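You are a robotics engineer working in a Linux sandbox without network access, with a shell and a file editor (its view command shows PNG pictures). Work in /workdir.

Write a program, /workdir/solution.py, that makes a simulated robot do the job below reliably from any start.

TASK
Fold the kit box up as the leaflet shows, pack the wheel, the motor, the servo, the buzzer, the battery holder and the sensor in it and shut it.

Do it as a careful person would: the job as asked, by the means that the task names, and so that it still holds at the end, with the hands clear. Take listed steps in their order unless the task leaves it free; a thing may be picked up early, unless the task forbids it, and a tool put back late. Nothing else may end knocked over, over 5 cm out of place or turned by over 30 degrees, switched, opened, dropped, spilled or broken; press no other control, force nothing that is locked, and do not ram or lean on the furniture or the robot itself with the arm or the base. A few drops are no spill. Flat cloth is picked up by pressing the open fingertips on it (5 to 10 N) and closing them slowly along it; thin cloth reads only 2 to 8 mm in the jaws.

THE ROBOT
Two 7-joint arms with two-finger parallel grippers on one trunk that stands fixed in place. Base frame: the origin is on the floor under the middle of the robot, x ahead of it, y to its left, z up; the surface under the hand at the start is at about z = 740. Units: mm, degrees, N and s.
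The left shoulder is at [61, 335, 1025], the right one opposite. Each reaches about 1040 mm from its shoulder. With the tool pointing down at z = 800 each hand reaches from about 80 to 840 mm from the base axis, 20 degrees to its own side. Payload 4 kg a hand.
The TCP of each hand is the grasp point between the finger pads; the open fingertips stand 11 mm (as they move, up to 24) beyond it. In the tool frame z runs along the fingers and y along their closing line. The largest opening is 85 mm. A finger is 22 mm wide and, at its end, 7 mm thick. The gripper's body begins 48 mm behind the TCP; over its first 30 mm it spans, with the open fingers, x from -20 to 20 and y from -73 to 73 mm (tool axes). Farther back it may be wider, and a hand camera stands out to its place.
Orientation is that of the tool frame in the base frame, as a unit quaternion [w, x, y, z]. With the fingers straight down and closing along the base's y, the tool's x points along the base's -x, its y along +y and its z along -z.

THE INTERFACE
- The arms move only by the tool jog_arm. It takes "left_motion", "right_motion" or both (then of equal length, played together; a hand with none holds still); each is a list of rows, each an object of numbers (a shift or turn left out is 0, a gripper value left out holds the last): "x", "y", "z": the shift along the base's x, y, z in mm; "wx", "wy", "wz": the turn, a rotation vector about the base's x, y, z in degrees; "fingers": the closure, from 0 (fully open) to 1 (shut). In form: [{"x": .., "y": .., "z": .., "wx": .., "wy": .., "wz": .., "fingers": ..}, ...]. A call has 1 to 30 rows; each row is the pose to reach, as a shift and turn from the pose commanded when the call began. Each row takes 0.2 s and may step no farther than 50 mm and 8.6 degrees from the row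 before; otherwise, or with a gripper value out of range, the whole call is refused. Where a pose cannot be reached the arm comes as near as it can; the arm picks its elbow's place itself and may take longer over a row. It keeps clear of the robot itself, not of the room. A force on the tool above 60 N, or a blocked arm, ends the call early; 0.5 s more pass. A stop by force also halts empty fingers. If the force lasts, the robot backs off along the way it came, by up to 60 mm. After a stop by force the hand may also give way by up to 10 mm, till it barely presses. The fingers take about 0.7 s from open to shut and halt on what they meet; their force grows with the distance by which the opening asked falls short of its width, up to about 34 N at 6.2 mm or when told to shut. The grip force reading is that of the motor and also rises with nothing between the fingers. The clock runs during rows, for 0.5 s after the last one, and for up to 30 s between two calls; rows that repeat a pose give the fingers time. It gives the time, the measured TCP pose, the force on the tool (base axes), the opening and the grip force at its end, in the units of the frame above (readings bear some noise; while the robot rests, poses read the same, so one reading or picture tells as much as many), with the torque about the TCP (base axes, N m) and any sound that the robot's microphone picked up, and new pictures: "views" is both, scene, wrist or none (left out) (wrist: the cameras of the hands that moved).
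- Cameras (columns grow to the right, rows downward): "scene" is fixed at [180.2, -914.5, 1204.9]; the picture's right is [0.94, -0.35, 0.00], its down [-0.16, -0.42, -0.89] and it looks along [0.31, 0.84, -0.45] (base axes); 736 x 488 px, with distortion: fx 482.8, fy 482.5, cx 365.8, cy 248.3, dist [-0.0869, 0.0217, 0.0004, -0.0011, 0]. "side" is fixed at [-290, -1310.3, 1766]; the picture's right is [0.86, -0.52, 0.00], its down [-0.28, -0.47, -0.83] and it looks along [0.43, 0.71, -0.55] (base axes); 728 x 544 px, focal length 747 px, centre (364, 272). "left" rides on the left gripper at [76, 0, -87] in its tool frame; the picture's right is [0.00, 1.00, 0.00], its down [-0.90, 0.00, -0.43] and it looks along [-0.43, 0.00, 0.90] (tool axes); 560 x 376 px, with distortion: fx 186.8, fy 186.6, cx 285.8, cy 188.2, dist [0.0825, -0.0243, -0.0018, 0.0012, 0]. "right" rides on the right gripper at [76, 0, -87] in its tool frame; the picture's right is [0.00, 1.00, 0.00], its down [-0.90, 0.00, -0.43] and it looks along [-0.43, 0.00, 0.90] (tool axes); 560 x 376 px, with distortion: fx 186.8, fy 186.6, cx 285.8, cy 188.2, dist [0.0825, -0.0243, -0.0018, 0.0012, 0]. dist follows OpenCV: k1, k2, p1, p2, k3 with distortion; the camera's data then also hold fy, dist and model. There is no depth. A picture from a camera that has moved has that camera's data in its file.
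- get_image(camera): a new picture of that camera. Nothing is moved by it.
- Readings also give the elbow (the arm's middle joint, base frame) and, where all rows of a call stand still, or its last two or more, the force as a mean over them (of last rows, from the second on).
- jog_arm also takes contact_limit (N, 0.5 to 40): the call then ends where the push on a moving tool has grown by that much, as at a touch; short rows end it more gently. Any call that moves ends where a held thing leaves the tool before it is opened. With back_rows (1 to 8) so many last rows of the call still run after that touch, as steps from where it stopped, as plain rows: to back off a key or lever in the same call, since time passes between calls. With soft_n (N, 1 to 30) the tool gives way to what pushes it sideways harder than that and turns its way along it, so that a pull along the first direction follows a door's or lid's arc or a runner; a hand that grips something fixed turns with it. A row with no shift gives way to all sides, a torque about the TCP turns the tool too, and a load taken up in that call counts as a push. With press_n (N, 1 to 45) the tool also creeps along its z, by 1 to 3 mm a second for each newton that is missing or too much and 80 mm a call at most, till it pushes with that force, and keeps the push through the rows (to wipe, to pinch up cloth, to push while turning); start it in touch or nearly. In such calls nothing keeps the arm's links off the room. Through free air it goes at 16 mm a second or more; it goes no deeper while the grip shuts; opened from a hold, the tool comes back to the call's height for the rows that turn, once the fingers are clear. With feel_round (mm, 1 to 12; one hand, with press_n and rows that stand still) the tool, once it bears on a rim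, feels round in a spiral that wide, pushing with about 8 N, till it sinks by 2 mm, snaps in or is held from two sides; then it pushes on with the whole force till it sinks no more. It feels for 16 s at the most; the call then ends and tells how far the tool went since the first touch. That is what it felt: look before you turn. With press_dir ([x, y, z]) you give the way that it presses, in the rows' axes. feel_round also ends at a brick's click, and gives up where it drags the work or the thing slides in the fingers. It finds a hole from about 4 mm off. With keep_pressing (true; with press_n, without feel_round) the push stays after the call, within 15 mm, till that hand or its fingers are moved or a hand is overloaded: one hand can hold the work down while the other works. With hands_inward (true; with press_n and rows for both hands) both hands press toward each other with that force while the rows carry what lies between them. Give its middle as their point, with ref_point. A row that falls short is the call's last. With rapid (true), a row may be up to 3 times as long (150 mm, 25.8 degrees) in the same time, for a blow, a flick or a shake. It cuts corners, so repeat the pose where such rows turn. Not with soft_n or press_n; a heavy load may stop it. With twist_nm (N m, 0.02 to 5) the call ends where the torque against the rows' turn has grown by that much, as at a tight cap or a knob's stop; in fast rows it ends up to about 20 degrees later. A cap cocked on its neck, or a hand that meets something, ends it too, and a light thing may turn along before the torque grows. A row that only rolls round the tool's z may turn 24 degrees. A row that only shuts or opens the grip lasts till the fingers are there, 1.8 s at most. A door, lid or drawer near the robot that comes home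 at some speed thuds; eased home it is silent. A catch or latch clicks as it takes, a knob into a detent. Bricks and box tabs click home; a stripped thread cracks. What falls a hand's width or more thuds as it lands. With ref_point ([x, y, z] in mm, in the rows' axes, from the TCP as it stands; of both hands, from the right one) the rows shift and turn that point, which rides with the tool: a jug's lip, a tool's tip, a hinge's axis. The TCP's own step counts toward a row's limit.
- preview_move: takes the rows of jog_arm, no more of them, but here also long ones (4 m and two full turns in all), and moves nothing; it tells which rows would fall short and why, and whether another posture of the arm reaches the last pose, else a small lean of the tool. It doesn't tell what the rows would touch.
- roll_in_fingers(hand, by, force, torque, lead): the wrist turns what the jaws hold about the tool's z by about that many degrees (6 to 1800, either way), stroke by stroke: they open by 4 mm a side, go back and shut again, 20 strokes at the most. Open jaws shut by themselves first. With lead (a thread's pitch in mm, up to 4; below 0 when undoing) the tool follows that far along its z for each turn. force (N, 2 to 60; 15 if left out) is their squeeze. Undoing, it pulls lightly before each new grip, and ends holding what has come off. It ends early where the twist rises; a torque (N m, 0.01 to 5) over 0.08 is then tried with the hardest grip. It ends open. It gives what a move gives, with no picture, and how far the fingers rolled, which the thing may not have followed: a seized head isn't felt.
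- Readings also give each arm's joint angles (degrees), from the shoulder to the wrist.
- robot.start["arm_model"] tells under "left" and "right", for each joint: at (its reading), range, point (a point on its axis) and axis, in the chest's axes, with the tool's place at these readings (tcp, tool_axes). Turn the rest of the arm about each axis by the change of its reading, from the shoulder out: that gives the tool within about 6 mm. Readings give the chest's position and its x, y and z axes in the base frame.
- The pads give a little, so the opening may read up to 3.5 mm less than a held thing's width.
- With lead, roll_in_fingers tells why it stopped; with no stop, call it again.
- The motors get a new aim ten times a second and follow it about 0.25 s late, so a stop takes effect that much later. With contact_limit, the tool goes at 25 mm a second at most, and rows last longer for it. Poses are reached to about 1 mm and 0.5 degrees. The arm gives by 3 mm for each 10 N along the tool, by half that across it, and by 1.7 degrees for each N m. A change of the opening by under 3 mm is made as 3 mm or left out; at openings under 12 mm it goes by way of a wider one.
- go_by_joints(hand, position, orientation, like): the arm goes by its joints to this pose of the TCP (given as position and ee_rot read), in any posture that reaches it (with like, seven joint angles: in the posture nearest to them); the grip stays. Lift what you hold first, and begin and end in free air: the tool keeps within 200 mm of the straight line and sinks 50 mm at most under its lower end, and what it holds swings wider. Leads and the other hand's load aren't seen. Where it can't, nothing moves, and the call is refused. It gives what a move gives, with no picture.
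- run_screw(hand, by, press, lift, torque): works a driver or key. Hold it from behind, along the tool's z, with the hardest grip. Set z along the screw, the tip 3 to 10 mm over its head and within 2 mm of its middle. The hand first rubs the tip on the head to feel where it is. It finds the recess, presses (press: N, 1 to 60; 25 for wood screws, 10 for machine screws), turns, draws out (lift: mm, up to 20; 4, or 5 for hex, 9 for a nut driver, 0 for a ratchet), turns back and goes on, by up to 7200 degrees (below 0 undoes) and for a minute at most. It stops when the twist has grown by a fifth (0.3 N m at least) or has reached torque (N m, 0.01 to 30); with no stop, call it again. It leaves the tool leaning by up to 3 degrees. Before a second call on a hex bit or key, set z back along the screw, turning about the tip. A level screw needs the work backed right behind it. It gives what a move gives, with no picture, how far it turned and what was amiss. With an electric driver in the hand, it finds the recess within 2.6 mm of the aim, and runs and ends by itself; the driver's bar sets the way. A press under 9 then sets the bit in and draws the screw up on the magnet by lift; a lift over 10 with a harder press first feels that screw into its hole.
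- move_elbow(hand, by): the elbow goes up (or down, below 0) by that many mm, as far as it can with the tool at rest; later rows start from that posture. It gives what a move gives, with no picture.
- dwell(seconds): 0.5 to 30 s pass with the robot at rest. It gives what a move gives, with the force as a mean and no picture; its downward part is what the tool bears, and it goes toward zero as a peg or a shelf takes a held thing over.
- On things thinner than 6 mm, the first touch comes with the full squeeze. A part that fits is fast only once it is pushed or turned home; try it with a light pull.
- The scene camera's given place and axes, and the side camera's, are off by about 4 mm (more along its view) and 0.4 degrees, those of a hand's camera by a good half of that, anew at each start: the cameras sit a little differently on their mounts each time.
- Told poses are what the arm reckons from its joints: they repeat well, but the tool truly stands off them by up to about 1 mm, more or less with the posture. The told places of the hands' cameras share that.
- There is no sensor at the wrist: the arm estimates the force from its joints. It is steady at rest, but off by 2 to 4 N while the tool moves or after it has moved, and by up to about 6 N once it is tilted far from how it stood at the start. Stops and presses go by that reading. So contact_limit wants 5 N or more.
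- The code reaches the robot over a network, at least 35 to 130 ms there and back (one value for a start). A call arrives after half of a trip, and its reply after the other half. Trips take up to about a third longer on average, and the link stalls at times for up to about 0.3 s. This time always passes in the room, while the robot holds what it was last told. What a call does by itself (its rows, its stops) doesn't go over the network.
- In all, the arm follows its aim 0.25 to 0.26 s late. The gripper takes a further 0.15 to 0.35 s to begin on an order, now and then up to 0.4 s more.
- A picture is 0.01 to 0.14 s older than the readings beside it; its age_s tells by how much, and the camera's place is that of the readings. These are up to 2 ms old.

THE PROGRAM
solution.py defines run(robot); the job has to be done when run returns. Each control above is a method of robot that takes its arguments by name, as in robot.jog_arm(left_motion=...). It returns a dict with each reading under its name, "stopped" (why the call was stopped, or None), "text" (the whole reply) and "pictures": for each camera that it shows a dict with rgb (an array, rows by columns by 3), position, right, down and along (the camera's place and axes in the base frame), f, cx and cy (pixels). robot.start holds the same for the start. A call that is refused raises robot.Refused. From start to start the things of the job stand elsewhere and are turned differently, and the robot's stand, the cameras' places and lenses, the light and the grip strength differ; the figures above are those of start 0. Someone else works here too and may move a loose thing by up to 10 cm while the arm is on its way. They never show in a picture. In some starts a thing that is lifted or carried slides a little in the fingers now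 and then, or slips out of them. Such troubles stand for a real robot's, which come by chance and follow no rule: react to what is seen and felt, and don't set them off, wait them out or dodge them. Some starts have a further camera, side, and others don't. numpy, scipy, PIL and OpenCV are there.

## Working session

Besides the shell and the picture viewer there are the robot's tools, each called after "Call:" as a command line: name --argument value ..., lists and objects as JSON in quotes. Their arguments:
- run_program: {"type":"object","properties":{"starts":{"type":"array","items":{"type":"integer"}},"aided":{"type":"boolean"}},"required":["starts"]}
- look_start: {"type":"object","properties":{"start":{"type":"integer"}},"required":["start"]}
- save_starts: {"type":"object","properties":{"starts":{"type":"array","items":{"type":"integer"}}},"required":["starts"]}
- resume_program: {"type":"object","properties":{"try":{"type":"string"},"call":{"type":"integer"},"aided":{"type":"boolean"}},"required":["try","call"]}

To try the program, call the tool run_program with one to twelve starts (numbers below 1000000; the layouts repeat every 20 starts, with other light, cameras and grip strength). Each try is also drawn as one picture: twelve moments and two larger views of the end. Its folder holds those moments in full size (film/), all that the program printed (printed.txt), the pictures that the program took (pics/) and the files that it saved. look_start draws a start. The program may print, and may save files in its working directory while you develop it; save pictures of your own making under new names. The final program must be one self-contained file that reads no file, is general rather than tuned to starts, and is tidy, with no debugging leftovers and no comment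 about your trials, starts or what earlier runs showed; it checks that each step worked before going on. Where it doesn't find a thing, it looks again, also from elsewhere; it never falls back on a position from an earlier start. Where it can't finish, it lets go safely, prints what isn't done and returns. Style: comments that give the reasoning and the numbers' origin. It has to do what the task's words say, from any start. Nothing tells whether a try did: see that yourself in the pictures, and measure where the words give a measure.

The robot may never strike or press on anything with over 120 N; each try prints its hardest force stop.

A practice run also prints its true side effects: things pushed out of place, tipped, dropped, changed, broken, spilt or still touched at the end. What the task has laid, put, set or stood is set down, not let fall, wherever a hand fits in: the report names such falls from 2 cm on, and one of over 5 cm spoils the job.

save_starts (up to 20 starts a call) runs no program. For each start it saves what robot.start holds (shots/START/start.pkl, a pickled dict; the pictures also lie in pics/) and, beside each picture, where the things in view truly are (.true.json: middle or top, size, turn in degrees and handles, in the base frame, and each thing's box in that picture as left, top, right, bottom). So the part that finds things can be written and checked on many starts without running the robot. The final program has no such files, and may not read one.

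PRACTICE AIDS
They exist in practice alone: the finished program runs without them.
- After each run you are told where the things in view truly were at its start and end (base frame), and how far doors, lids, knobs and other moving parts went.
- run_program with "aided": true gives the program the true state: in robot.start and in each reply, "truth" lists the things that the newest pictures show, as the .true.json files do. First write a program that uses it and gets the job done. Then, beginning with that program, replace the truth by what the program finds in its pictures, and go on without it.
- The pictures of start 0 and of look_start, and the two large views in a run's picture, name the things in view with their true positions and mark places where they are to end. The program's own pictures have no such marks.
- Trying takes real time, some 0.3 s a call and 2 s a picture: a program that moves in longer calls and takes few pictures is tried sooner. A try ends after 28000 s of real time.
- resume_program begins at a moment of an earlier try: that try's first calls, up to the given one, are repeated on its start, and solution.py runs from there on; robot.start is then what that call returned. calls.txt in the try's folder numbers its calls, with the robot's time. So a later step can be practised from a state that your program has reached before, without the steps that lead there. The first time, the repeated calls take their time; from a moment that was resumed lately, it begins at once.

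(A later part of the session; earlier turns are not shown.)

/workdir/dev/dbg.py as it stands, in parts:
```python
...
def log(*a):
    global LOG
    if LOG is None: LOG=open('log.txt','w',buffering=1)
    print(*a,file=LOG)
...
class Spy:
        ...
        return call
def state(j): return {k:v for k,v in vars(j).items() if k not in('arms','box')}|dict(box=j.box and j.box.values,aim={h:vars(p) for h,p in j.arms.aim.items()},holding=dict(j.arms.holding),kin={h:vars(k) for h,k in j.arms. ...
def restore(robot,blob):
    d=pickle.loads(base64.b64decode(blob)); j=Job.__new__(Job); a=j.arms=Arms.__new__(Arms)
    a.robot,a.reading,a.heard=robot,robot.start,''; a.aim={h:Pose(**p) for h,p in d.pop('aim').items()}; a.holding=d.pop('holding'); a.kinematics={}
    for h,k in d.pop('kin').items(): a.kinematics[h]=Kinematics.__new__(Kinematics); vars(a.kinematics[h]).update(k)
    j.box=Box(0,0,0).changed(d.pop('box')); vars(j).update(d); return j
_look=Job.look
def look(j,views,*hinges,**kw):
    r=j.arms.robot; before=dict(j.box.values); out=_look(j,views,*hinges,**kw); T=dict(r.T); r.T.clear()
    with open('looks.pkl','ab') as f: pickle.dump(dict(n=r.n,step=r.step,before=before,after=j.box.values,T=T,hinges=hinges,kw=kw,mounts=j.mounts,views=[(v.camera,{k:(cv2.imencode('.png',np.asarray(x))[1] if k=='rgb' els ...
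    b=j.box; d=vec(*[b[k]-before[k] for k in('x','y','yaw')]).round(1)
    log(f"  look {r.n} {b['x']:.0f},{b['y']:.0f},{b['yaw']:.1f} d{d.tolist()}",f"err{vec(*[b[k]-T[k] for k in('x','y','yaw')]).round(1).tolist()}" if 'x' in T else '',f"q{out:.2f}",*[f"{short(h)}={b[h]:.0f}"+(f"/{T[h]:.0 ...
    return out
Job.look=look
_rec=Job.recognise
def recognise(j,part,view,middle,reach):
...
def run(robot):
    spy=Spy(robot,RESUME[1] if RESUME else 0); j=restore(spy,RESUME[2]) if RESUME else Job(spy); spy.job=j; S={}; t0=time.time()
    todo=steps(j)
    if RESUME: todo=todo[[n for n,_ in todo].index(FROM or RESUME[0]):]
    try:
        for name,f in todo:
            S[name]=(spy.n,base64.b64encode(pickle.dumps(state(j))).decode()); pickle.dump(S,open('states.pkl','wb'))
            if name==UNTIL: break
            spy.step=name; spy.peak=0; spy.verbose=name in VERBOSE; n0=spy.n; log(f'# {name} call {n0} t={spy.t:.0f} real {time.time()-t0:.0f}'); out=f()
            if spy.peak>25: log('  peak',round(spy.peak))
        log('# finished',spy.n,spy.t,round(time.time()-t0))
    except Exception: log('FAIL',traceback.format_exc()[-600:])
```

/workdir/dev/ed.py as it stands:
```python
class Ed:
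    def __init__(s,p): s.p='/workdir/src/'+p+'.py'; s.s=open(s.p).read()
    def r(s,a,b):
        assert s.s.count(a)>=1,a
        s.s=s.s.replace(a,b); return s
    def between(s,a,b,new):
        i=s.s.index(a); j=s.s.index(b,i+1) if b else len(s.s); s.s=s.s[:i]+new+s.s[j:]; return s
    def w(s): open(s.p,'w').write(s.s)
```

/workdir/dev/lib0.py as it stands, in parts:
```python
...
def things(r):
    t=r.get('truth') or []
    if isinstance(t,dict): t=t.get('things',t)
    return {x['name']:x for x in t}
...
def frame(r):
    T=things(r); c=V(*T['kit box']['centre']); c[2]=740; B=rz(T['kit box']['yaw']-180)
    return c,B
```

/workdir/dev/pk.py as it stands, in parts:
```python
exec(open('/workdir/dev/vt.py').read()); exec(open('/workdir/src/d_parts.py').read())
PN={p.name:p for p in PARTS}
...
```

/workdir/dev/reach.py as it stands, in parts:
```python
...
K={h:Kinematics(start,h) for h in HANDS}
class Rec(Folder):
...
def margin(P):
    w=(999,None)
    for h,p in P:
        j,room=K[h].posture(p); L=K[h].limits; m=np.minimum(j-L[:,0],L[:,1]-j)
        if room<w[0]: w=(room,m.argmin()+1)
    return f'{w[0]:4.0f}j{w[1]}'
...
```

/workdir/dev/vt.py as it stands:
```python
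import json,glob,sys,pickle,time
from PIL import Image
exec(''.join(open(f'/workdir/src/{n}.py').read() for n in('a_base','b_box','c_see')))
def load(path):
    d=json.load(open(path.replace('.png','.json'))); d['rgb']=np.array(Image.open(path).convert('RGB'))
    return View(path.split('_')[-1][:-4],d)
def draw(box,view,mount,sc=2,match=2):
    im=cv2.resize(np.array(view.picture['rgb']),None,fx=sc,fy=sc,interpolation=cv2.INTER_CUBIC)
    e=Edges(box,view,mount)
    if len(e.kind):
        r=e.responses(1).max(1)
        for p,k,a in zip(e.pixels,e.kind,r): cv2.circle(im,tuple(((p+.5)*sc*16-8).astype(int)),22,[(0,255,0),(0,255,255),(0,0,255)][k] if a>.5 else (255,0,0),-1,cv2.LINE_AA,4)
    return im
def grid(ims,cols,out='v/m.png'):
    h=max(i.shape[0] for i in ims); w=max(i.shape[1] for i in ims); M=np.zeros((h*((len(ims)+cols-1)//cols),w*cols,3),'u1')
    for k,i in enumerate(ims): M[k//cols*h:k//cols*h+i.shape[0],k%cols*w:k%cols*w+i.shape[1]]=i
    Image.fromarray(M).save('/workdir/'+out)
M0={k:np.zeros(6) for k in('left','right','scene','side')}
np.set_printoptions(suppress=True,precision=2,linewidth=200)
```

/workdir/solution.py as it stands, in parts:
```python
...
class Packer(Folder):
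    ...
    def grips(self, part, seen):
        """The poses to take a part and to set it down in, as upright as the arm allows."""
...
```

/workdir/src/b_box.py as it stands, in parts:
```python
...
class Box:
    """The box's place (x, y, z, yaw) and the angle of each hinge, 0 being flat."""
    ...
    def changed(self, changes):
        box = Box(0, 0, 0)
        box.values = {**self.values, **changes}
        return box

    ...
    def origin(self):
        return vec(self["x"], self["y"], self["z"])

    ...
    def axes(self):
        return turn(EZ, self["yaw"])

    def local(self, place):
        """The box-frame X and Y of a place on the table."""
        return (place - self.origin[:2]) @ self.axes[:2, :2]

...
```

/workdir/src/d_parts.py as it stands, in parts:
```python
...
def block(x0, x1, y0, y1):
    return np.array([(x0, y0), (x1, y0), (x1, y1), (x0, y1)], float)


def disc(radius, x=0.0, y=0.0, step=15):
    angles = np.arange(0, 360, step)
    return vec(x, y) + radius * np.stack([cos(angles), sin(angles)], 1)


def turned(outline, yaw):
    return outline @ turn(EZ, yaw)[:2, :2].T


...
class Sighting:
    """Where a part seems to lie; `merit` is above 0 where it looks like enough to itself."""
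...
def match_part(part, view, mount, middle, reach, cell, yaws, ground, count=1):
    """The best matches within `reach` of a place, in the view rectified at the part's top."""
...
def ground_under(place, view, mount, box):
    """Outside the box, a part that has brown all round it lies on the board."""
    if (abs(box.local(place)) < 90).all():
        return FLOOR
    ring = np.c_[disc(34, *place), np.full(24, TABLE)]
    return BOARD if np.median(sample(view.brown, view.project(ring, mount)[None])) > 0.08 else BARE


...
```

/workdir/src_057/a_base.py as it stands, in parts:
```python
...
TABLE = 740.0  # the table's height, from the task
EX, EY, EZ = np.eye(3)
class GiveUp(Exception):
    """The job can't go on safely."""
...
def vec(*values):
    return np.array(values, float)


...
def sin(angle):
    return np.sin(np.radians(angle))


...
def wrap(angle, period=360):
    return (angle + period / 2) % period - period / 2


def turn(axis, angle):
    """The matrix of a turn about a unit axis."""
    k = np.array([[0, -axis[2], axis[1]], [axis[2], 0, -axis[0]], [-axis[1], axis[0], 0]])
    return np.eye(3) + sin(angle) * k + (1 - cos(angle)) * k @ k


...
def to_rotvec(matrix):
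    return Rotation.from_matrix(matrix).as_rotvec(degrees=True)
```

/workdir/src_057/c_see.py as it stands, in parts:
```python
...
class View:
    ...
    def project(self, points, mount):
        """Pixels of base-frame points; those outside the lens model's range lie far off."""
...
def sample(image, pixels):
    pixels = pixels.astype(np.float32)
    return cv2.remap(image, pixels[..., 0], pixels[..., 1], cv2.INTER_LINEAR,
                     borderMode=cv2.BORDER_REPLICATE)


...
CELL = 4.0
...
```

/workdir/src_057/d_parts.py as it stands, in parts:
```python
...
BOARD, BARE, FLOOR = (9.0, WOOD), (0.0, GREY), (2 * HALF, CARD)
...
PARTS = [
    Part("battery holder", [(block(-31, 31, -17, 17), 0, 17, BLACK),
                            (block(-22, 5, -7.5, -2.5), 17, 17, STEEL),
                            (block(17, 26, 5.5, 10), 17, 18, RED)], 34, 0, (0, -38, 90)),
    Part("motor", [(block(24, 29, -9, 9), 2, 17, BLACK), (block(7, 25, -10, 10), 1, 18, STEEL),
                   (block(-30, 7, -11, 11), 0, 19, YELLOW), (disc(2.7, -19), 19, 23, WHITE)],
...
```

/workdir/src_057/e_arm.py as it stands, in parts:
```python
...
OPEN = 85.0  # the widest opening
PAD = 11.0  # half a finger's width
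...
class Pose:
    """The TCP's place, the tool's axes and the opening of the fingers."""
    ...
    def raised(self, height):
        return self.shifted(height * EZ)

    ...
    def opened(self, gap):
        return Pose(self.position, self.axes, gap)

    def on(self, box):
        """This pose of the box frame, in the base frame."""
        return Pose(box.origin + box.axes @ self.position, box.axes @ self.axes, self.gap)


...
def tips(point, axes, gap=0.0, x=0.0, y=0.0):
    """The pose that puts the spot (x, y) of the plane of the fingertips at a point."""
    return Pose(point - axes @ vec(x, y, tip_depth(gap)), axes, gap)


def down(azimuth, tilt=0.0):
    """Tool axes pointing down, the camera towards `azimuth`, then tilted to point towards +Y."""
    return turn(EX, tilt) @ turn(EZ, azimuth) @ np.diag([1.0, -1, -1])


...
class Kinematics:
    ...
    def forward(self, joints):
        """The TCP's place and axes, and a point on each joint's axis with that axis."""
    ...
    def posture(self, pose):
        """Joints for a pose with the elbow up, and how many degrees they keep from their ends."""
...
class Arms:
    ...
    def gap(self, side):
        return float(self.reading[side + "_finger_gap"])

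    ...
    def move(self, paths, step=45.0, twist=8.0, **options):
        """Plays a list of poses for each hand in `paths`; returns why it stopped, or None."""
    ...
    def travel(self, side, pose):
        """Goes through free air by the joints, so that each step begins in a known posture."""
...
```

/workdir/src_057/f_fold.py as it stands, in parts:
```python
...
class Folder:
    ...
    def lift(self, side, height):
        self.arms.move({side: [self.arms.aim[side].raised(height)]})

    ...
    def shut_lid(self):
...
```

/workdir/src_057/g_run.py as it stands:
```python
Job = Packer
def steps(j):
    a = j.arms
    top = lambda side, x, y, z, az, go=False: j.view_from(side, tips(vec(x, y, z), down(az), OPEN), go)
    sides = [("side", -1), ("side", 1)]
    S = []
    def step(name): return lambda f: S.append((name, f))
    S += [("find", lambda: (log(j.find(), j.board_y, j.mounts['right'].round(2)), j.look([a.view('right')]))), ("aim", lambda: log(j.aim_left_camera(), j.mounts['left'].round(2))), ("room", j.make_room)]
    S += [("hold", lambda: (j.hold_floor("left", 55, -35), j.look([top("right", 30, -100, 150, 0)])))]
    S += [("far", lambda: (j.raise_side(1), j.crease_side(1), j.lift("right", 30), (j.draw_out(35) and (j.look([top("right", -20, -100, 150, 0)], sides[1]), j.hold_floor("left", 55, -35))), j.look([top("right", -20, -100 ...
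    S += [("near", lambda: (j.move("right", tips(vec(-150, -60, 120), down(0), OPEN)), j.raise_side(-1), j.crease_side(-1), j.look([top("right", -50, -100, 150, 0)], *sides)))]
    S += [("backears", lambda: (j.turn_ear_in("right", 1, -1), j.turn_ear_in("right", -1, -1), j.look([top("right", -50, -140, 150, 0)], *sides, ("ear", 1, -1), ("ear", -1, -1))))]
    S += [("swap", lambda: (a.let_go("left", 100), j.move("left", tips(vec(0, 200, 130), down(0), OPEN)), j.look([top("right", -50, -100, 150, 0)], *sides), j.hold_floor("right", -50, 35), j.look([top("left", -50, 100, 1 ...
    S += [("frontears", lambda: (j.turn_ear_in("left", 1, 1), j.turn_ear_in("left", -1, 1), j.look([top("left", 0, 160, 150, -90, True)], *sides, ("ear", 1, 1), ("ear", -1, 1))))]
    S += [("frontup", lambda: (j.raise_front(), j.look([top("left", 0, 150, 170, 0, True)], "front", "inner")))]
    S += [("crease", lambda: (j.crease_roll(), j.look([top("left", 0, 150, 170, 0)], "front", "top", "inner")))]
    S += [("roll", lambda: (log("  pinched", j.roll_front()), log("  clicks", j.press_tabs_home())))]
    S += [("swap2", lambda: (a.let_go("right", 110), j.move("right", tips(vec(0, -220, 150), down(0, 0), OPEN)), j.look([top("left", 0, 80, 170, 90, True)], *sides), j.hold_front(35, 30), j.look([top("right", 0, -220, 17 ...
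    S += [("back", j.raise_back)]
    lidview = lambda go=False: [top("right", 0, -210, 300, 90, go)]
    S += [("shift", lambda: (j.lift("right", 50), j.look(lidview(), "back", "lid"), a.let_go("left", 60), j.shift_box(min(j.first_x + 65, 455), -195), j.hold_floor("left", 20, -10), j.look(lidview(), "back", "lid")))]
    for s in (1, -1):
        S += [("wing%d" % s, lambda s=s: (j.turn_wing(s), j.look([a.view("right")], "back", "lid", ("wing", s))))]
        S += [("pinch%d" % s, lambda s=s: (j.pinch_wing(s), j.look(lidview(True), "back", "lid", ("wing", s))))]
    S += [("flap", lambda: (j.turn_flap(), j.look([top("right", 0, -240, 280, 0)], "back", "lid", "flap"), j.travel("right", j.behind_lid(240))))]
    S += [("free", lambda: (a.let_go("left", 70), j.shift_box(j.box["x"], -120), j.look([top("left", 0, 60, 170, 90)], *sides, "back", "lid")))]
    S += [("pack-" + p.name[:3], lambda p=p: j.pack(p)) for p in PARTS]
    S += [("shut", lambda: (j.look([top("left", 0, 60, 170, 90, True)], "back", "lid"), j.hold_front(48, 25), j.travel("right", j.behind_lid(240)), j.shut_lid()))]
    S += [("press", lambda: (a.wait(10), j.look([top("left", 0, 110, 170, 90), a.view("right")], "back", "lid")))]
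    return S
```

View /workdir/v/m.png

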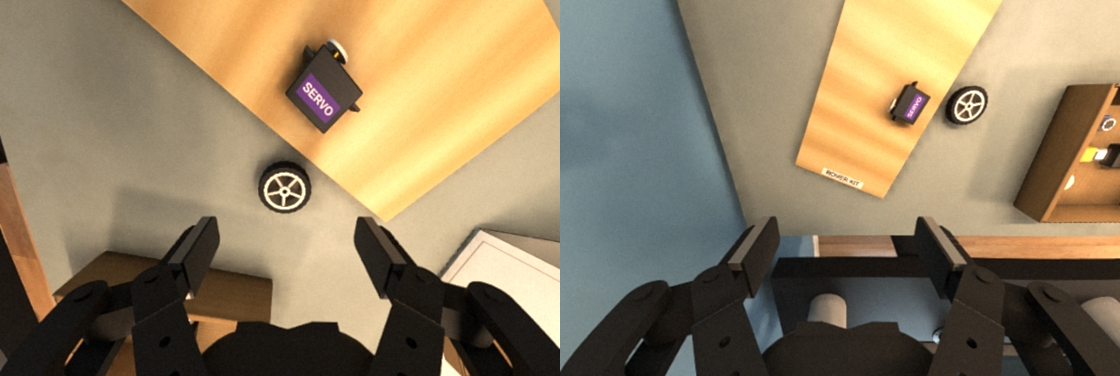

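```bash
cd /workdir && python3 - <<'E'
exec(open('/workdir/dev/ed.py').read())
Ed('d_parts').between('def ground_under(',None,'''def spot_part(part, view, mount, middle, reach, box):
    """Looks for a part coarsely all round a place, then finely where it looks likeliest."""
    def grounds(place):
        return [FLOOR] if (abs(box.local(place)) < 90).all() else [BOARD, BARE]

    def matches(place, reach, cell, yaws, count=1):
        found = [seen for ground in grounds(place)
                 for seen in match_part(part, view, mount, place, reach, cell, yaws, ground, count)]
        return sorted(found, key=lambda seen: -seen.merit)[:count]
    # The ends of most parts look alike from afar, so both ways round are tried again.
    steps = np.r_[-15:16:5, 165:196:5]
    seen = max((matches(seen.place, 16, 1.2, seen.yaw + steps)[0]
                for seen in matches(middle, reach, 2.5, range(0, 360, 15), 3)),
               key=lambda seen: seen.merit)
    return match_part(part, view, mount, seen.place, 2, 0.7, seen.yaw + np.arange(-3, 4),
                      seen.ground)[0]
''').r("slot` is its place in the box frame and the hand's turn\n    there.  `least` lies","slot` is its place and turn in the box frame.\n    `least` lies").r('''def turned(outline, yaw):
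    return outline @ turn(EZ, yaw)[:2, :2].T


''','').w()
Ed('a_base').r('''def from_rotvec(''','''def turned(points, yaw):
    """Points of the plane, turned about its origin."""
    return points @ turn(EZ, yaw)[:2, :2].T


def from_rotvec(''').w()
Ed('b_box').r('''        return (place - self.origin[:2]) @ self.axes[:2, :2]
''','''        return turned(place - self.origin[:2], -self["yaw"])

    def placed(self, x, y):
        """The place on the table that has this X and Y in the box frame."""
        return self.origin[:2] + turned(vec(x, y), self["yaw"])
''').w()
Ed('c_see').r("np.array(outline) @ turn(EZ, yaw)[:2, :2].T / CELL","turned(np.array(outline), yaw) / CELL").w()
E
cat > src/f_pack.py <<'E'
# ---------------------------------------------------------------------------- packing

# The walls, 12 mm thicker on either face: the lid's wings and flap go down along them, and the
# fingers' knuckles stand that much wider than their tips.
WALLS = [block(-110, -83, -104, 106), block(83, 110, -104, 106),
         block(-110, 110, 71, 106), block(-110, 110, -104, -75)]
# Where to look for parts from, with the camera's azimuth: first over the board, last over the box.
LOOKOUTS = [(60, 380, 0), (0, 220, 0), (140, 360, -90), (-80, 360, -90), (0, 520, 0), (0, 40, 0)]
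WAYS = disc(1, step=5).T


def clearance(shapes, places, obstacles):
    """How far convex shapes, set at each place, keep from convex obstacles; below 0 they overlap."""
    return np.min([((obstacle @ WAYS).min(0) - (shape @ WAYS).max(0) - places @ WAYS).max(-1)
                   for shape in shapes for obstacle in obstacles], 0)


def finger_prints(gap, yaw):
    """The ground that the fingers take up, each being 14 mm thick at the parts' height."""
    return [turned(block(-PAD, PAD, s * gap / 2, s * (gap / 2 + 14)), yaw) for s in (-1, 1)]


class Packer(Folder):
    """Packs the parts with the left hand, on whose side they lie."""

    def __init__(self, robot):
        super().__init__(robot)
        self.seen = {}  # each part's newest sighting
        self.felt = {}  # where the hand has felt parts come to rest on the box's floor

    def view_of(self, place, azimuth, height):
        """A picture with the place in its middle: the camera looks back at the tool's axis."""
        self.arms.travel("left", tips(vec(*place, TABLE + height), down(azimuth), OPEN))
        return self.arms.view("left")

    def spot(self, part, view, middle, reach):
        """Notes where a part lies, or forgets its place if it isn't to be seen."""
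        self.seen[part] = spot_part(part, view, self.mounts["left"], middle, reach, self.box)
        if self.seen[part].merit < 0:
            del self.seen[part]

    def look_in_box(self, parts):
        view = self.view_of(self.box.placed(0, -35), 90, 150)
        self.look([view])
        for part in parts:
            self.spot(part, view, self.box.placed(0, 0), 100)

    def search(self, part):
        """Looks from one place after another till the part is seen, noting others on the way."""
        for x, y, azimuth in LOOKOUTS:
            if part not in self.seen:
                view = self.view_of(self.box.placed(x, y), azimuth, 220)
                for other in set(PARTS) - set(self.seen):
                    self.spot(other, view, self.box.placed(x, y), 280)
        if part not in self.seen:
            if part not in self.felt:
                raise GiveUp(f"the {part.name} isn't to be seen")
            self.seen[part] = self.felt[part]

    def obstacles(self, part):
        """The walls and the other parts, in the box frame."""
        return WALLS + [self.box.local(seen.outline) for other, seen in self.seen.items()
                        if other is not part]

    def finger_room(self, part, grip):
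        seen = self.seen[part]
        fingers = finger_prints(part.grips[grip] + 16, seen.yaw + grip - self.box["yaw"])
        return clearance(fingers, self.box.local(seen.place), self.obstacles(part))

    def free_place(self, part, grip):
        """The place nearest a part's slot with room for it and the fingers, and the hand's turn."""
        places = np.mgrid[-70:71:2, -64:61:2].reshape(2, -1).T
        later = [vec(*other.slot[:2]) + turned(other.outline, other.slot[2])
                 for other in PARTS[PARTS.index(part) + 1:]]
        choices = []
        for yaw in (0, 90):
            body = [turned(part.outline, yaw - grip)]
            room = clearance(body + finger_prints(part.grips[grip] + 10, yaw), places,
                             self.obstacles(part))
            # A part is seen and set down to about 3 mm; less room than that costs dear.
            cost = (np.linalg.norm(places - part.slot[:2], axis=1) + 30 * np.maximum(3 - room, 0)
                    + 3 * np.maximum(3 - clearance(body, places, WALLS + later), 0))
            choices.append((cost.min(), *places[cost.argmin()], yaw))
        return min(choices)[1:]

    def hand_poses(self, part, grip):
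        """The poses to take a part and to set it down in, as upright as the arm allows."""
        seen, width = self.seen[part], part.grips[grip]
        x, y, yaw = self.free_place(part, grip)

        def pose(place, ground, azimuth, lean, roll):
            # The fingertips stay 2.5 mm off the ground, however the tool leans.
            z = TABLE + ground[0] + 2.5 + PAD * abs(sin(lean)) + width / 2 * abs(sin(roll))
            return tips(vec(*place, z), down(azimuth) @ turn(EY, lean) @ turn(EX, roll), width)

        def rating(pair):
            (a, room_a), (b, room_b) = map(self.arms.kinematics["left"].posture, pair)
            # The wrist can't pass its end, so the turn on the way has to be the short one.
            return min(room_a, room_b, 15) - 0.02 * abs(a[6] - b[6]) - 100 * (abs(a[6] - b[6]) > 150)
        for lean, roll in ((0, 0), (8, 0), (-8, 0), (0, 6), (0, -6),
                           (16, 0), (-16, 0), (0, 12), (0, -12)):
            best = max(((pose(seen.place, seen.ground, seen.yaw + grip + first, lean, roll),
                         pose(self.box.placed(x, y), FLOOR, self.box["yaw"] + yaw + second, lean, 0))
                        for first in (0, 180) for second in (0, 180)), key=rating)
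            if rating(best) > 0:
                return best
        raise GiveUp(f"the {part.name} is out of reach")

    def feel_down(self, pose, limit):
        """Lowers the hand to a pose or a touch; returns how far above the pose it ends."""
        self.arms.move({"left": [pose]}, step=4, contact_limit=limit)
        return self.arms.pose("left").position[2] - pose.position[2]

    def pick_up(self, part, balked):
        """Returns the pose to set the part down in, or None if it isn't in the fingers.

        `balked` lists the places and grips that have failed, so that another grip is tried there.
        """
        def best_grip():
            place = self.seen[part].place
            return max(part.grips, key=lambda grip: min(self.finger_room(part, grip), 3) - 8 * sum(
                grip == old and np.linalg.norm(place - there) < 8 for there, old in balked))
        arms, before = self.arms, self.seen[part]
        take, _ = self.hand_poses(part, best_grip())
        above = 75 if (abs(self.box.local(before.place)) < 170).all() else 55
        arms.travel("left", take.opened(OPEN).raised(above))
        # It may have been moved meanwhile, and from here it is seen much better.
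        self.spot(part, arms.view("left"), before.place, 120)
        if part not in self.seen or np.linalg.norm(self.seen[part].place - before.place) > 20:
            return None
        grip = best_grip()
        take, put = self.hand_poses(part, grip)
        wide = take.opened(min(take.gap + np.clip(16 + self.finger_room(part, grip), 10, 20), OPEN))
        arms.travel("left", wide.raised(above - 15))
        short = self.feel_down(wide, 8)
        # The board's edge may stop a finger up to 9 mm short; anything higher is a part or a wall.
        if short < 10:
            take = take.raised(short + 5 if short > 2 else 0).opened(0)
            arms.move({"left": [take]})
            arms.move({"left": [take.raised(35)]}, step=12)
            if self.holds():
                return put
        arms.move({"left": [wide.raised(above)]})
        balked.append((self.seen[part].place, grip))
        return None

    def holds(self):
        """No part is thinner than 17 mm, and empty jaws read 0."""
        return self.arms.gap("left") > 10

    def put_in(self, part, put):
        """Carries a part low up to the box, lifts it over the wall and sets it down."""
        arms, put, start = self.arms, put.opened(0), self.arms.aim["left"]
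        here = self.box.local(start.position[:2])
        # At 155 mm from the box's middle, the hand may turn without touching the walls.
        before = start if abs(here).max() < 155 else Pose(
            vec(*self.box.placed(*here * 155 / abs(here).max()), start.position[2]), put.axes, 0)
        over = put.raised(68)
        for pose in (before, before.raised(over.position[2] - before.position[2]), over):
            arms.move({"left": [pose]}, step=30)
            if not self.holds():
                return
        if self.feel_down(put.raised(-4), 6) > 30:
            raise GiveUp(f"there is no room for the {part.name}")
        if self.holds():
            yaw = self.seen[part].yaw + to_rotvec(put.axes @ start.axes.T)[2]
            self.felt[part] = Sighting(part, 1, put.position[:2], yaw, FLOOR)
        free = arms.aim["left"].opened(arms.gap("left") + 10)
        arms.move({"left": [free]})
        arms.move({"left": [free.raised(20), free.raised(80)]}, step=20)

    def lies_packed(self, part):
        """In the box, and 6 mm or more from its walls."""
        seen = self.seen.get(part)
        return bool(seen and seen.ground is FLOOR
                    and clearance([self.box.local(seen.outline)], np.zeros(2), WALLS) > -6)

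    def strayed(self, part):
        """A part that fell into the box may take up the others' room."""
        off = np.linalg.norm(self.box.local(self.seen[part].place) - part.slot[:2])
        return (part not in self.felt and off > 12
                and max(self.finger_room(part, grip) for grip in part.grips) > 0)

    def pack(self, part):
        """A part that is moved or slips out on the way is sought and taken again."""
        balked = []
        for attempt in range(9):
            self.search(part)
            if self.lies_packed(part) and not (attempt < 5 and self.strayed(part)):
                return
            put = self.pick_up(part, balked)
            if put:
                self.felt.pop(part, None)
                self.put_in(part, put)
                self.lift("left", 60)
                self.look_in_box([part])
        raise GiveUp(f"the {part.name} won't be packed")

    def pack_all(self):
        for _ in range(3):
            for part in PARTS:
                self.pack(part)
            self.look_in_box(PARTS)
            for part in PARTS:
                self.search(part)
            if all(map(self.lies_packed, PARTS)):
                return
        raise GiveUp("the parts don't stay in the box")


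E
python3 - <<'E'
s=open('/workdir/dev/dbg.py').read()
i=s.index('_rec=Job.recognise'); j=s.index("CAMS=(")
s=s[:i]+'''_spot=spot_part
def spot_part(part,view,mount,middle,reach,box):
    r=SPY; s=_spot(part,view,mount,middle,reach,box); t=r.things.get(part.name)
    with open('parts.pkl','ab') as f: pickle.dump(dict(n=r.n,name=part.name,middle=middle,reach=reach,box=box.values,things=dict(r.things),mount=mount,pic={k:(cv2.imencode('.png',np.asarray(x))[1] if k=='rgb' else x) for k,x in view.picture.items()}),f)
    e=''
    if t and s.merit>0: e=f"err{((s.place-t['centre'][:2])@turn(EZ,t['yaw'])[:2,:2]).round(1).tolist()},{wrap(s.yaw-t['yaw'],72 if part.name=='wheel' else 180):.0f} z{t['foot_top_z'][0]-TABLE:.0f} tilt{t['tilt']}"
    if s.merit>0 and s.ground==FLOOR: e+=f" in box {box.local(s.place).round().tolist()}"
    log(f"  see {r.n} {part.name[:3]} r{reach}",f"{s.merit:.2f} {s.place.round().tolist()} g{s.ground[0]:.0f}" if s.merit>0 else f"NONE {s.merit:.2f} {t and (t['centre'],t['tilt'])}",e)
    return s
_holds=Job.holds
def holds(j):
    g=j.arms.gap('left')
    if abs(g-j.__dict__.get('_g',0))>.5: log(f"  gap {j.arms.robot.n} {g}")
    j._g=g; return _holds(j)
Job.holds=holds
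_feel=Job.feel_down
def feel_down(j,pose,limit):
    h=_feel(j,pose,limit)
    if not(-1.5<h<(1.5 if limit==8 else 5)): log(f"  short {j.arms.robot.n} {h:.1f} limit {limit}")
    return h
Job.feel_down=feel_down
'''+s[j:]
s=s.replace("spy=Spy(robot,RESUME[1] if RESUME else 0);","global SPY; SPY=spy=Spy(robot,RESUME[1] if RESUME else 0);")
s=s.replace("return {k:v for k,v in vars(j).items() if k not in('arms','box')}|","return {k:v for k,v in vars(j).items() if k not in('arms','box','seen','felt')}|")
s=s.replace("j.box=Box(0,0,0).changed(d.pop('box')); vars(j)","j.box=Box(0,0,0).changed(d.pop('box')); j.seen={}; j.felt={}; vars(j)")
open('/workdir/dev/dbg.py','w').write(s)
s=open('/workdir/src/g_run.py').read()
s=s.replace('''    S += [("shut", ''','''    S += [("pack-all", j.pack_all)]
    S += [("shut", ''')
open('/workdir/src/g_run.py','w').write(s)
E
./mkd "" "" 057_start0 pack-bat
```

```text
resume at call 271
```

Call:
resume_program --try "057_start0" --call 271 --aided true

```text
start 0: the program ran to its end; ended at 929 s after 134 calls; force stops 0; side effects: kit box lid is still touched; kit box flap is still touched; picture: runs/058_start0/film.png
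truly, at the start (base frame, mm): kit box middle [449.0, -160.0, 741.0], turned 172.0 degrees; wheel middle [654.0, 232.0, 758.0], turned -114.0 degrees; kit box inside top [449.0, -162.0, 743.0], turned 172.0 degrees; motor middle [569.0, 266.0, 760.0], turned -22.0 degrees; servo middle [537.0, 194.0, 759.0], turned -27.0 degrees; buzzer middle [620.0, 155.0, 758.0], turned -29.0 degrees; battery holder middle [481.0, 305.0, 758.0], turned -26.0 degrees; sensor middle [449.0, 231.0, 758.0], turned -21.0 degrees; kit box right front ear middle [343.0, -28.0, 741.0], turned to -0.0 degrees (shut 90.0, open 0.0); kit box front wall middle [465.0, -43.0, 741.0], turned to -0.0 degrees (shut 90.0, open 0.0); kit box wall top middle [469.0, -14.0, 741.0], turned to -0.0 degrees (shut 90.0, open 0.0); goods board middle [545.0, 233.0, 744.0], turned -114.0 degrees; kit box right side middle [327.0, -144.0, 741.0], turned to 0.0 degrees (shut 90.0, open 0.0); kit box inner wall middle [473.0, 16.0, 741.0], turned to -0.0 degrees (shut 90.0, open 0.0); kit box left front ear middle [586.0, -60.0, 741.0], turned to -0.0 degrees (shut 90.0, open 0.0); kit box right back ear middle [311.0, -261.0, 741.0], turned to 0.0 degrees (shut 90.0, open 0.0)
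truly, at the end (base frame, mm): kit box middle [457.0, -112.0, 741.0], turned -180.0 degrees; wheel middle [403.0, -137.0, 752.0], turned 144.0 degrees; kit box inside top [457.0, -114.0, 743.0], turned -180.0 degrees; motor middle [460.0, -76.0, 754.0], turned 0.0 degrees; servo middle [509.0, -138.0, 753.0], turned 0.0 degrees; buzzer middle [407.0, -76.0, 752.0], turned -8.0 degrees; battery holder middle [457.0, -152.0, 752.0], turned -90.0 degrees; sensor middle [515.0, -70.0, 752.0], turned 1.0 degrees; kit box wall top middle [456.0, -23.0, 794.0], turned to 92.2 degrees (shut 90.0, open 0.0); kit box lid flap middle [456.0, -31.0, 864.0], turned to 57.7 degrees (shut 90.0, open 0.0); kit box back wall middle [457.0, -203.0, 768.0], turned to 90.4 degrees (shut 90.0, open 0.0); kit box front wall middle [456.0, -20.0, 768.0], turned to 89.5 degrees (shut 90.0, open 0.0); kit box inner wall middle [456.0, -27.0, 768.0], turned to 87.1 degrees (shut 90.0, open 0.0); kit box lid middle [457.0, -127.0, 835.0], turned to 61.7 degrees (shut 90.0, open 0.0); kit box right front ear middle [389.0, -24.0, 768.0], turned to 89.6 degrees (shut 90.0, open 0.0); kit box right back ear middle [390.0, -200.0, 768.0], turned to 90.0 degrees (shut 90.0, open 0.0)
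truly, parts that move: kit box right front ear turns from 90 (shut) to 0 (open) degrees: -0 at the start, -27.9 to 148.2 on the way, 89.6 at the end; kit box front wall turns from 90 (shut) to 0 (open) degrees: -0 at the start, -0 to 90.6 on the way, 89.5 at the end; kit box wall top turns from 90 (shut) to 0 (open) degrees: -0 at the start, -0 to 98.6 on the way, 92.2 at the end; kit box right side turns from 90 (shut) to 0 (open) degrees: 0 at the start, 0 to 146.9 on the way, 89.8 at the end; kit box inner wall turns from 90 (shut) to 0 (open) degrees: -0 at the start, -0.6 to 108.7 on the way, 87.1 at the end; kit box left front ear turns from 90 (shut) to 0 (open) degrees: -0 at the start, -39.3 to 148 on the way, 90 at the end; kit box right back ear turns from 90 (shut) to 0 (open) degrees: 0 at the start, -27.9 to 148.1 on the way, 90 at the end; kit box back wall turns from 90 (shut) to 0 (open) degrees: -0 at the start, -0 to 90.5 on the way, 90.4 at the end
```

```bash
cd /workdir && ./lg 170
```

```text
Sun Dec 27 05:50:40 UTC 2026
=== runs/058_start0
# pack-bat call 271 t=0 real 0
  see 274 buz r280 0.16 [620.0, 154.0] g9 err[0.9, -1.1],-1 z9 tilt0
  see 274 sen r280 0.33 [447.0, 232.0] g9 err[-2.3, -0.2],1 z9 tilt0
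  see 274 mot r280 0.29 [570.0, 267.0] g9 err[0.2, 1.4],1 z9 tilt0
  see 274 whe r280 0.18 [654.0, 232.0] g9 err[-0.1, -0.5],0 z9 tilt0
  see 274 ser r280 0.29 [537.0, 195.0] g9 err[-0.6, 0.6],1 z9 tilt0
  see 274 bat r280 0.29 [480.0, 307.0] g9 err[-1.8, 1.1],0 z9 tilt0
  see 277 bat r120 0.35 [481.0, 306.0] g9 err[-0.6, 0.3],0 z9 tilt0
  gap 282 34.0
  STOP 286 stopped in row 19 (left hand): the force on the tool changed by as much as was asked; the commanded pose now l
  look 292 456,-118,0.0 d[0.3, 2.0, 0.1] err[0.2, 1.9, 0.0] q0.77 (flap 59) (ear+- 86) (ear++ 90)
  see 292 bat r100 0.25 [456.0, -159.0] g3 err[0.3, 0.2],1 z3 tilt0 in box [-0.0, -41.0]
# pack-whe call 292 t=660 real 73
  see 295 whe r120 0.24 [654.0, 232.0] g9 err[-0.4, 0.1],1 z9 tilt0
  gap 300 50.0
  look 310 456,-118,-0.0 d[-0.1, -0.1, -0.0] err[0.1, 1.8, -0.0] q0.76 (flap 59) (ear+- 86) (ear++ 90)
  see 310 whe r100 0.19 [402.0, -144.0] g3 err[0.1, -0.7],2 z3 tilt0 in box [-54.0, -26.0]
# pack-ser call 310 t=715 real 105
  see 313 ser r120 0.34 [537.0, 195.0] g9 err[-0.6, 0.6],1 z9 tilt0
  gap 318 42.0
  STOP 322 stopped in row 19 (left hand): the force on the tool changed by as much as was asked; the commanded pose now l
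  look 328 456,-118,-0.0 d[0.0, -0.2, 0.0] err[0.1, 1.6, -0.0] q0.77 (flap 59) (ear+- 86) (ear++ 90)
  see 328 ser r100 0.15 [507.0, -145.0] g3 err[-1.7, 0.4],1 z3 tilt0 in box [51.0, -26.0]
# pack-mot call 328 t=757 real 132
  see 331 mot r120 0.25 [567.0, 267.0] g9 err[-2.2, 0.6],1 z9 tilt0
  gap 336 22.0
  STOP 340 stopped in row 19 (left hand): the force on the tool changed by as much as was asked; the commanded pose now l
  look 346 456,-118,-0.0 d[-0.1, 0.2, -0.0] err[0.0, 1.8, -0.0] q0.78 (flap 59) (ear+- 86) (ear++ 90)
  see 346 mot r100 0.28 [460.0, -83.0] g3 err[-0.3, -0.2],-1 z3 tilt0 in box [4.0, 35.0]
# pack-buz call 346 t=799 real 160
  see 349 buz r120 0.29 [620.0, 155.0] g9 err[0.3, -0.0],1 z9 tilt0
  gap 354 30.0
  STOP 358 stopped in row 19 (left hand): the force on the tool changed by as much as was asked; the commanded pose now l
  look 364 456,-116,-0.4 d[-0.1, 2.6, -0.4] err[-0.1, 1.4, -0.4] q0.79 (flap 59) (ear+- 86) (ear++ 90)
  see 364 buz r100 0.21 [407.0, -81.0] g3 err[0.5, 0.4],-44 z3 tilt0 in box [-50.0, 35.0]
# pack-sen call 364 t=842 real 188
  see 367 sen r120 0.40 [448.0, 232.0] g9 err[-1.4, 0.9],1 z9 tilt0
  gap 372 22.0
  STOP 376 stopped in row 19 (left hand): the force on the tool changed by as much as was asked; the commanded pose now l
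  look 382 456,-113,0.2 d[0.4, 3.1, 0.6] err[-0.7, 1.5, 0.2] q0.80 (flap 59) (ear+- 86) (ear++ 90)
  see 382 sen r100 0.26 [516.0, -71.0] g3 err[0.5, 0.6],0 z3 tilt0 in box [59.0, 41.0]
# pack-all call 382 t=885 real 218
  look 385 456,-113,0.2 d[-0.1, 0.0, -0.0] err[-0.8, 1.5, 0.2] q0.80 (ear+- 86)
  see 385 bat r100 0.22 [456.0, -154.0] g3 err[0.4, -0.8],1 z3 tilt0 in box [-0.0, -42.0]
  see 385 whe r100 0.19 [402.0, -139.0] g3 err[1.1, -0.7],1 z3 tilt0 in box [-54.0, -26.0]
  see 385 ser r100 0.15 [508.0, -140.0] g3 err[-0.9, -0.5],1 z3 tilt0 in box [52.0, -27.0]
  see 385 mot r100 0.25 [460.0, -78.0] g3 err[-0.0, 0.5],0 z3 tilt0 in box [4.0, 35.0]
  see 385 buz r100 0.21 [406.0, -78.0] g3 err[-0.8, -0.1],-43 z3 tilt0 in box [-50.0, 35.0]
  see 385 sen r100 0.25 [516.0, -72.0] g3 err[1.1, -0.2],-1 z3 tilt0 in box [60.0, 40.0]
# shut call 385 t=888 real 230
  look 389 456,-114,0.2 d[-0.0, -1.8, -0.0] err[-0.8, -0.3, 0.2] q0.96 back=16 lid=23 (flap 59) (ear++ 90)
  NOTE 405 the left upper arm leant on something, up to 62 N : 
  NOTE 405 hardest press of base, trunk or arm so far : 58 N
  STOP 405 stopped in row 3 (left hand): the arm was blocked (upper arm on something outside); the commanded pose is now 
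FAIL               ~~~~~~~~~~^^
  File "solution.py", line 1233, in shut_lid
    self.move("left", tuck(125, 80), tuck(125, 105))
    ~~~~~~~~~^^^^^^^^^^^^^^^^^^^^^^^^^^^^^^^^^^^^^^^
  File "solution.py", line 874, in move
    return self.arms.move({side: [pose.on(self.box) for pose in poses]}, **options)
           ~~~~~~~~~~~~~~^^^^^^^^^^^^^^^^^^^^^^^^^^^^^^^^^^^^^^^^^^^^^^^^^^^^^^^^^^
  File "solution.py", line 722, in move
    raise Blocked(stopped)
<run_path>.Blocked: stopped in row 3 (left hand): the arm was blocked (upper arm on something outside); the commanded pose is now the measured one
```

```bash
cd /workdir && cat dev/reach.py; tail -5 runs/058_start0/calls.txt | cut -c1-300; python3 -c "
import pickle
s=pickle.load(open('shots/0/start.pkl','rb')); print(s.keys()); print(s['arm_model']['left'])"; cat start0/pics/000_side.json | head -c 600; ls shots/0 shots/0/pics
```

```text
import pickle,types
exec(''.join(open(f'/workdir/src/{n}.py').read() for n in('a_base','b_box','c_see','e_arm','f_fold')))
np.set_printoptions(suppress=True,precision=1,linewidth=200)
start=pickle.load(open('/workdir/shots/0/start.pkl','rb'))
K={h:Kinematics(start,h) for h in HANDS}
class Rec(Folder):
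    def __init__(s,box):
        s.box=box; s.P=[]; s.arms=types.SimpleNamespace(wait=lambda t:0,gap=lambda h:0,let_go=lambda *a:0,hold=lambda *a:0,ease=lambda *a:0,heard='',move=lambda paths,**k:[s.P.append((h,p)) for h,ps in paths.items() for p in ps])
    def travel(s,side,pose): s.P.append((side,pose.on(s.box)))
def margin(P):
    w=(999,None)
    for h,p in P:
        j,room=K[h].posture(p); L=K[h].limits; m=np.minimum(j-L[:,0],L[:,1]-j)
        if room<w[0]: w=(room,m.argmin()+1)
    return f'{w[0]:4.0f}j{w[1]}'
if __name__=='__main__':
  print(K['right'].limits.T)
  for name,f in (('pinch-',lambda r:r.pinch_wing(-1)),('pinch+',lambda r:r.pinch_wing(1)),('turn-',lambda r:r.turn_wing(-1)),('turn+',lambda r:r.turn_wing(1)),('flap',lambda r:r.turn_flap()),('shut',lambda r:r.shut_lid())):
    print(name)
    for y in (-120,-180,-240):
        row=[]
        for x in (380,410,440,470):
            r=Rec(Box(x,y,0).changed(dict(back=38,lid=25))); f(r); row.append(margin(r.P))
        print(y,*row)
401 923.4 s jog_arm
402 924.5 s jog_arm
403 926.1 s jog_arm
404 927.2 s jog_arm
405 929.1 s jog_arm
dict_keys(['stopped', 'text', 't', 'left_position', 'left_ee_rot', 'left_ft_force', 'left_torque', 'left_finger_gap', 'left_finger_force', 'left_joint angles', 'left_elbow', 'right_position', 'right_ee_rot', 'right_ft_force', 'right_torque', 'right_finger_gap', 'right_finger_force', 'right_joint angles', 'right_elbow', 'chest position', 'chest axes', 'pictures', 'arm_model'])
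{'at': [14.7, 20.8, 32.73, 92.73, -11.8, 69.94, -159.67], 'range': [[-175.0, 175.0], [-126.0, 126.0], [-175.0, 175.0], [2.0, 145.0], [-175.0, 175.0], [-117.0, 117.0], [-175.0, 175.0]], 'point': [[60.0, 330.0, -128.4], [61.4, 335.2, 0.0], [135.3, 322.4, 196.7], [209.3, 297.4, 392.1], [394.6, 359.7, 319.4], [487.9, 394.2, 283.0], [487.9, 394.0, 115.6]], 'axis': [[0.0, 0.0, -1.0], [0.2537, 0.9673, 0.0], [0.3435, -0.0901, 0.9348], [-0.2754, 0.942, 0.192], [0.8805, 0.3273, -0.343], [-0.3485, 0.9373, -0.0001], [0.0, 0.0, -1.0]], 'slides': [False, False, False, False, False, False, False], 'tcp': [488.0, 394.0, -26.5], 'tool_axes': [[-1.0, -0.0011, 0.0], [-0.0011, 1.0, 0.0], [0.0, 0.0, -1.0]]}
{"position": [-290.0, -1310.3, 1766.0], "right": [0.8568, -0.5157, 0.0], "down": [-0.2845, -0.4728, -0.834], "along": [0.4301, 0.7146, -0.5518], "f": 747.3, "cx": 364.0, "cy": 272.0, "age_s": 0.027}shots/0:
pics
start.pkl

shots/0/pics:
000_left.json
000_left.png
000_left.true.json
000_right.json
000_right.png
000_right.true.json
000_scene.json
000_scene.png
000_scene.true.json
000_side.json
000_side.png
000_side.true.json
```

View /workdir/runs/058_start0/film.png

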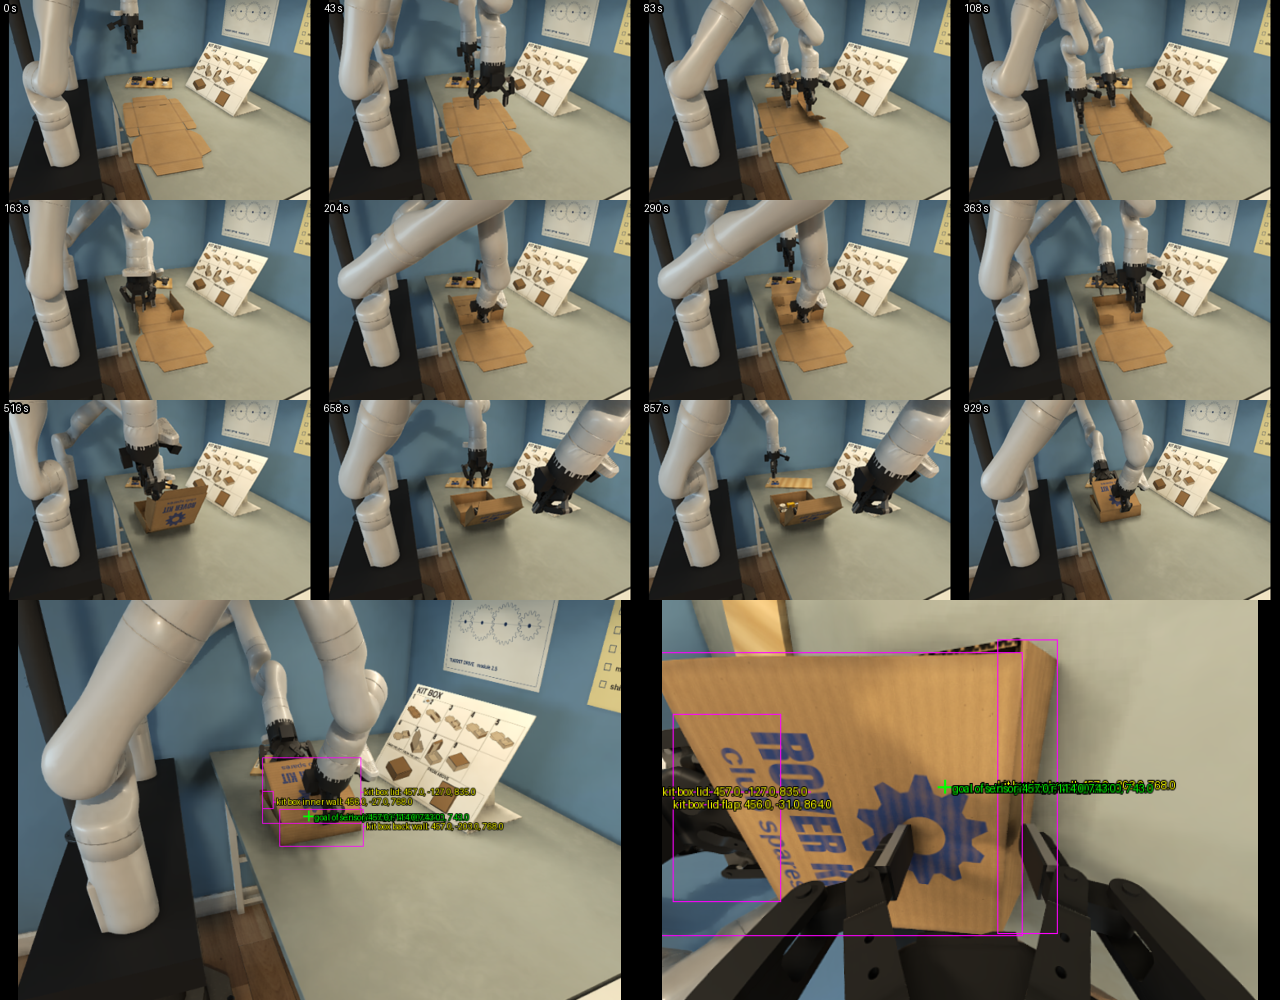

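```bash
cd /workdir && cat > dev/p11.py <<'E'
exec(open('/workdir/dev/vt.py').read())
ims=[]
for k in range(20):
    V=load(f'shots/{k}/pics/000_left.png'); x,y=np.meshgrid(np.arange(900,100,-4.),np.arange(900,0,-4.),indexing='ij')
    px=V.project(np.stack([x,y,0*x+740],-1),np.zeros(6)); im=(sample(V.rgb,px)*V.holds(px)[...,None]).astype('u1')
    for yy in (500,600,700): im[::3,int((900-yy)/4)]=(255,255,0)
    cv2.putText(im,str(k),(2,12),0,.5,(0,255,0),1); ims.append(im)
grid(ims,7)
E
python3 dev/p11.py; cat > dev/p12.py <<'E'
exec(open('/workdir/dev/reach.py').read())
for y in (-114,-160,-195):
  for name,p in (('hold48',tips(vec(0,88.5,56),down(90,-48),OPEN,x=PAD)),('tuck',tips(vec(0,125,105),down(90,-48),OPEN,x=-PAD)),('hold35',tips(vec(0,88.5,56),down(90,-35),OPEN,x=PAD))):
    j,room=K['left'].posture(p.on(Box(456,y,0))); print(y,name,j,round(room),K['left'].forward(j)[2][3],K['left'].forward(j)[2][5])
for y in (-120,-160,-195,-220):
    row=[]
    for x in (410,440,455):
        r=Rec(Box(x,y,0).changed(dict(back=16,lid=25))); r.shut_lid(); row.append(margin([q for q in r.P if q[0]=='right'])+'/'+margin([q for q in r.P if q[0]=='left']))
    print(y,*row)
E
python3 dev/p12.py
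```

```text
[[-175. -126. -175.    2. -175. -117. -175.]
 [ 175.  126.  175.  145.  175.  117.  175.]]
pinch-
-120   -7j4   -4j4   -0j4    4j4
-180   -0j4    3j4    6j4    9j4
-240    8j4   11j4   13j4   16j4
pinch+
-120   19j7   17j7   15j7   13j7
-180   21j6   18j6   15j6   11j6
-240   17j6   13j6    9j6    3j6
turn-
-120    3j4    6j4   10j4   14j4
-180    8j4   12j4   15j4   19j4
-240   15j4   18j4   21j4   25j4
turn+
-120   16j7   18j7   20j7   23j7
-180   11j7   13j7   16j7   18j7
-240    7j7   10j7   12j7   15j7
flap
-120   24j4   29j4   34j4   34j6
-180   19j4   24j4   30j4   32j6
-240   16j4   21j4   27j4   27j6
shut
-120   15j4   21j4   26j4   32j4
-180   16j4   21j4   27j4   33j4
-240   16j4   22j4   27j4   33j4
-114 hold48 [ 17.3  46.6  -0.  113.1 -88.1  45.2 -27.7] 32 [ 353.8  244.2 1313.5] [ 455.9  205.6 1018.5]
-114 tuck [ 10.3  41.4  -0.  115.4 -79.1  48.1 -31.4] 30 [ 335.   285.5 1340.1] [ 455.9  256.8 1051.2]
-114 hold35 [ 24.3  41.8  -0.  108.8 -69.3  33.9 -53.4] 36 [ 317.7  219.5 1338.5] [ 455.9  149.6 1064.8]
-160 hold48 [ 23.1  47.5  -0.  110.  -91.1  43.1 -31. ] 35 [ 347.5  213.1 1308.8] [ 455.9  159.6 1018.5]
-160 tuck [ 16.6  42.1  -0.  113.3 -83.1  45.8 -33.9] 32 [ 331.9  254.6 1336.8] [ 455.9  210.8 1051.2]
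-160 hold35 [ 29.6  43.3  -0.  104.5 -68.5  32.4 -59.8] 40 [ 313.6  192.2 1330.8] [ 456.   103.6 1064.8]
-195 hold48 [ 27.3  48.4  -0.  106.9 -92.6  41.4 -34.1] 38 [ 342.1  190.7 1304.1] [ 455.9  124.6 1018.5]
-195 tuck [ 21.1  42.8  -0.  111.  -85.5  44.  -36.3] 34 [ 328.8  232.  1333.3] [ 455.9  175.8 1051.2]
-195 hold35 [ 33.3  44.7  -0.  100.7 -66.8  31.4 -65.4] 44 [ 310.5  172.1 1323.7] [ 456.    68.6 1064.8]
-120   21j4/  21j4   26j4/  27j4   29j4/  30j4
-160   21j4/  23j4   27j4/  29j4   30j4/  31j4
-195   21j4/  26j4   27j4/  31j4   30j4/  34j4
-220   22j4/  28j4   27j4/  33j4   30j4/  36j4
```

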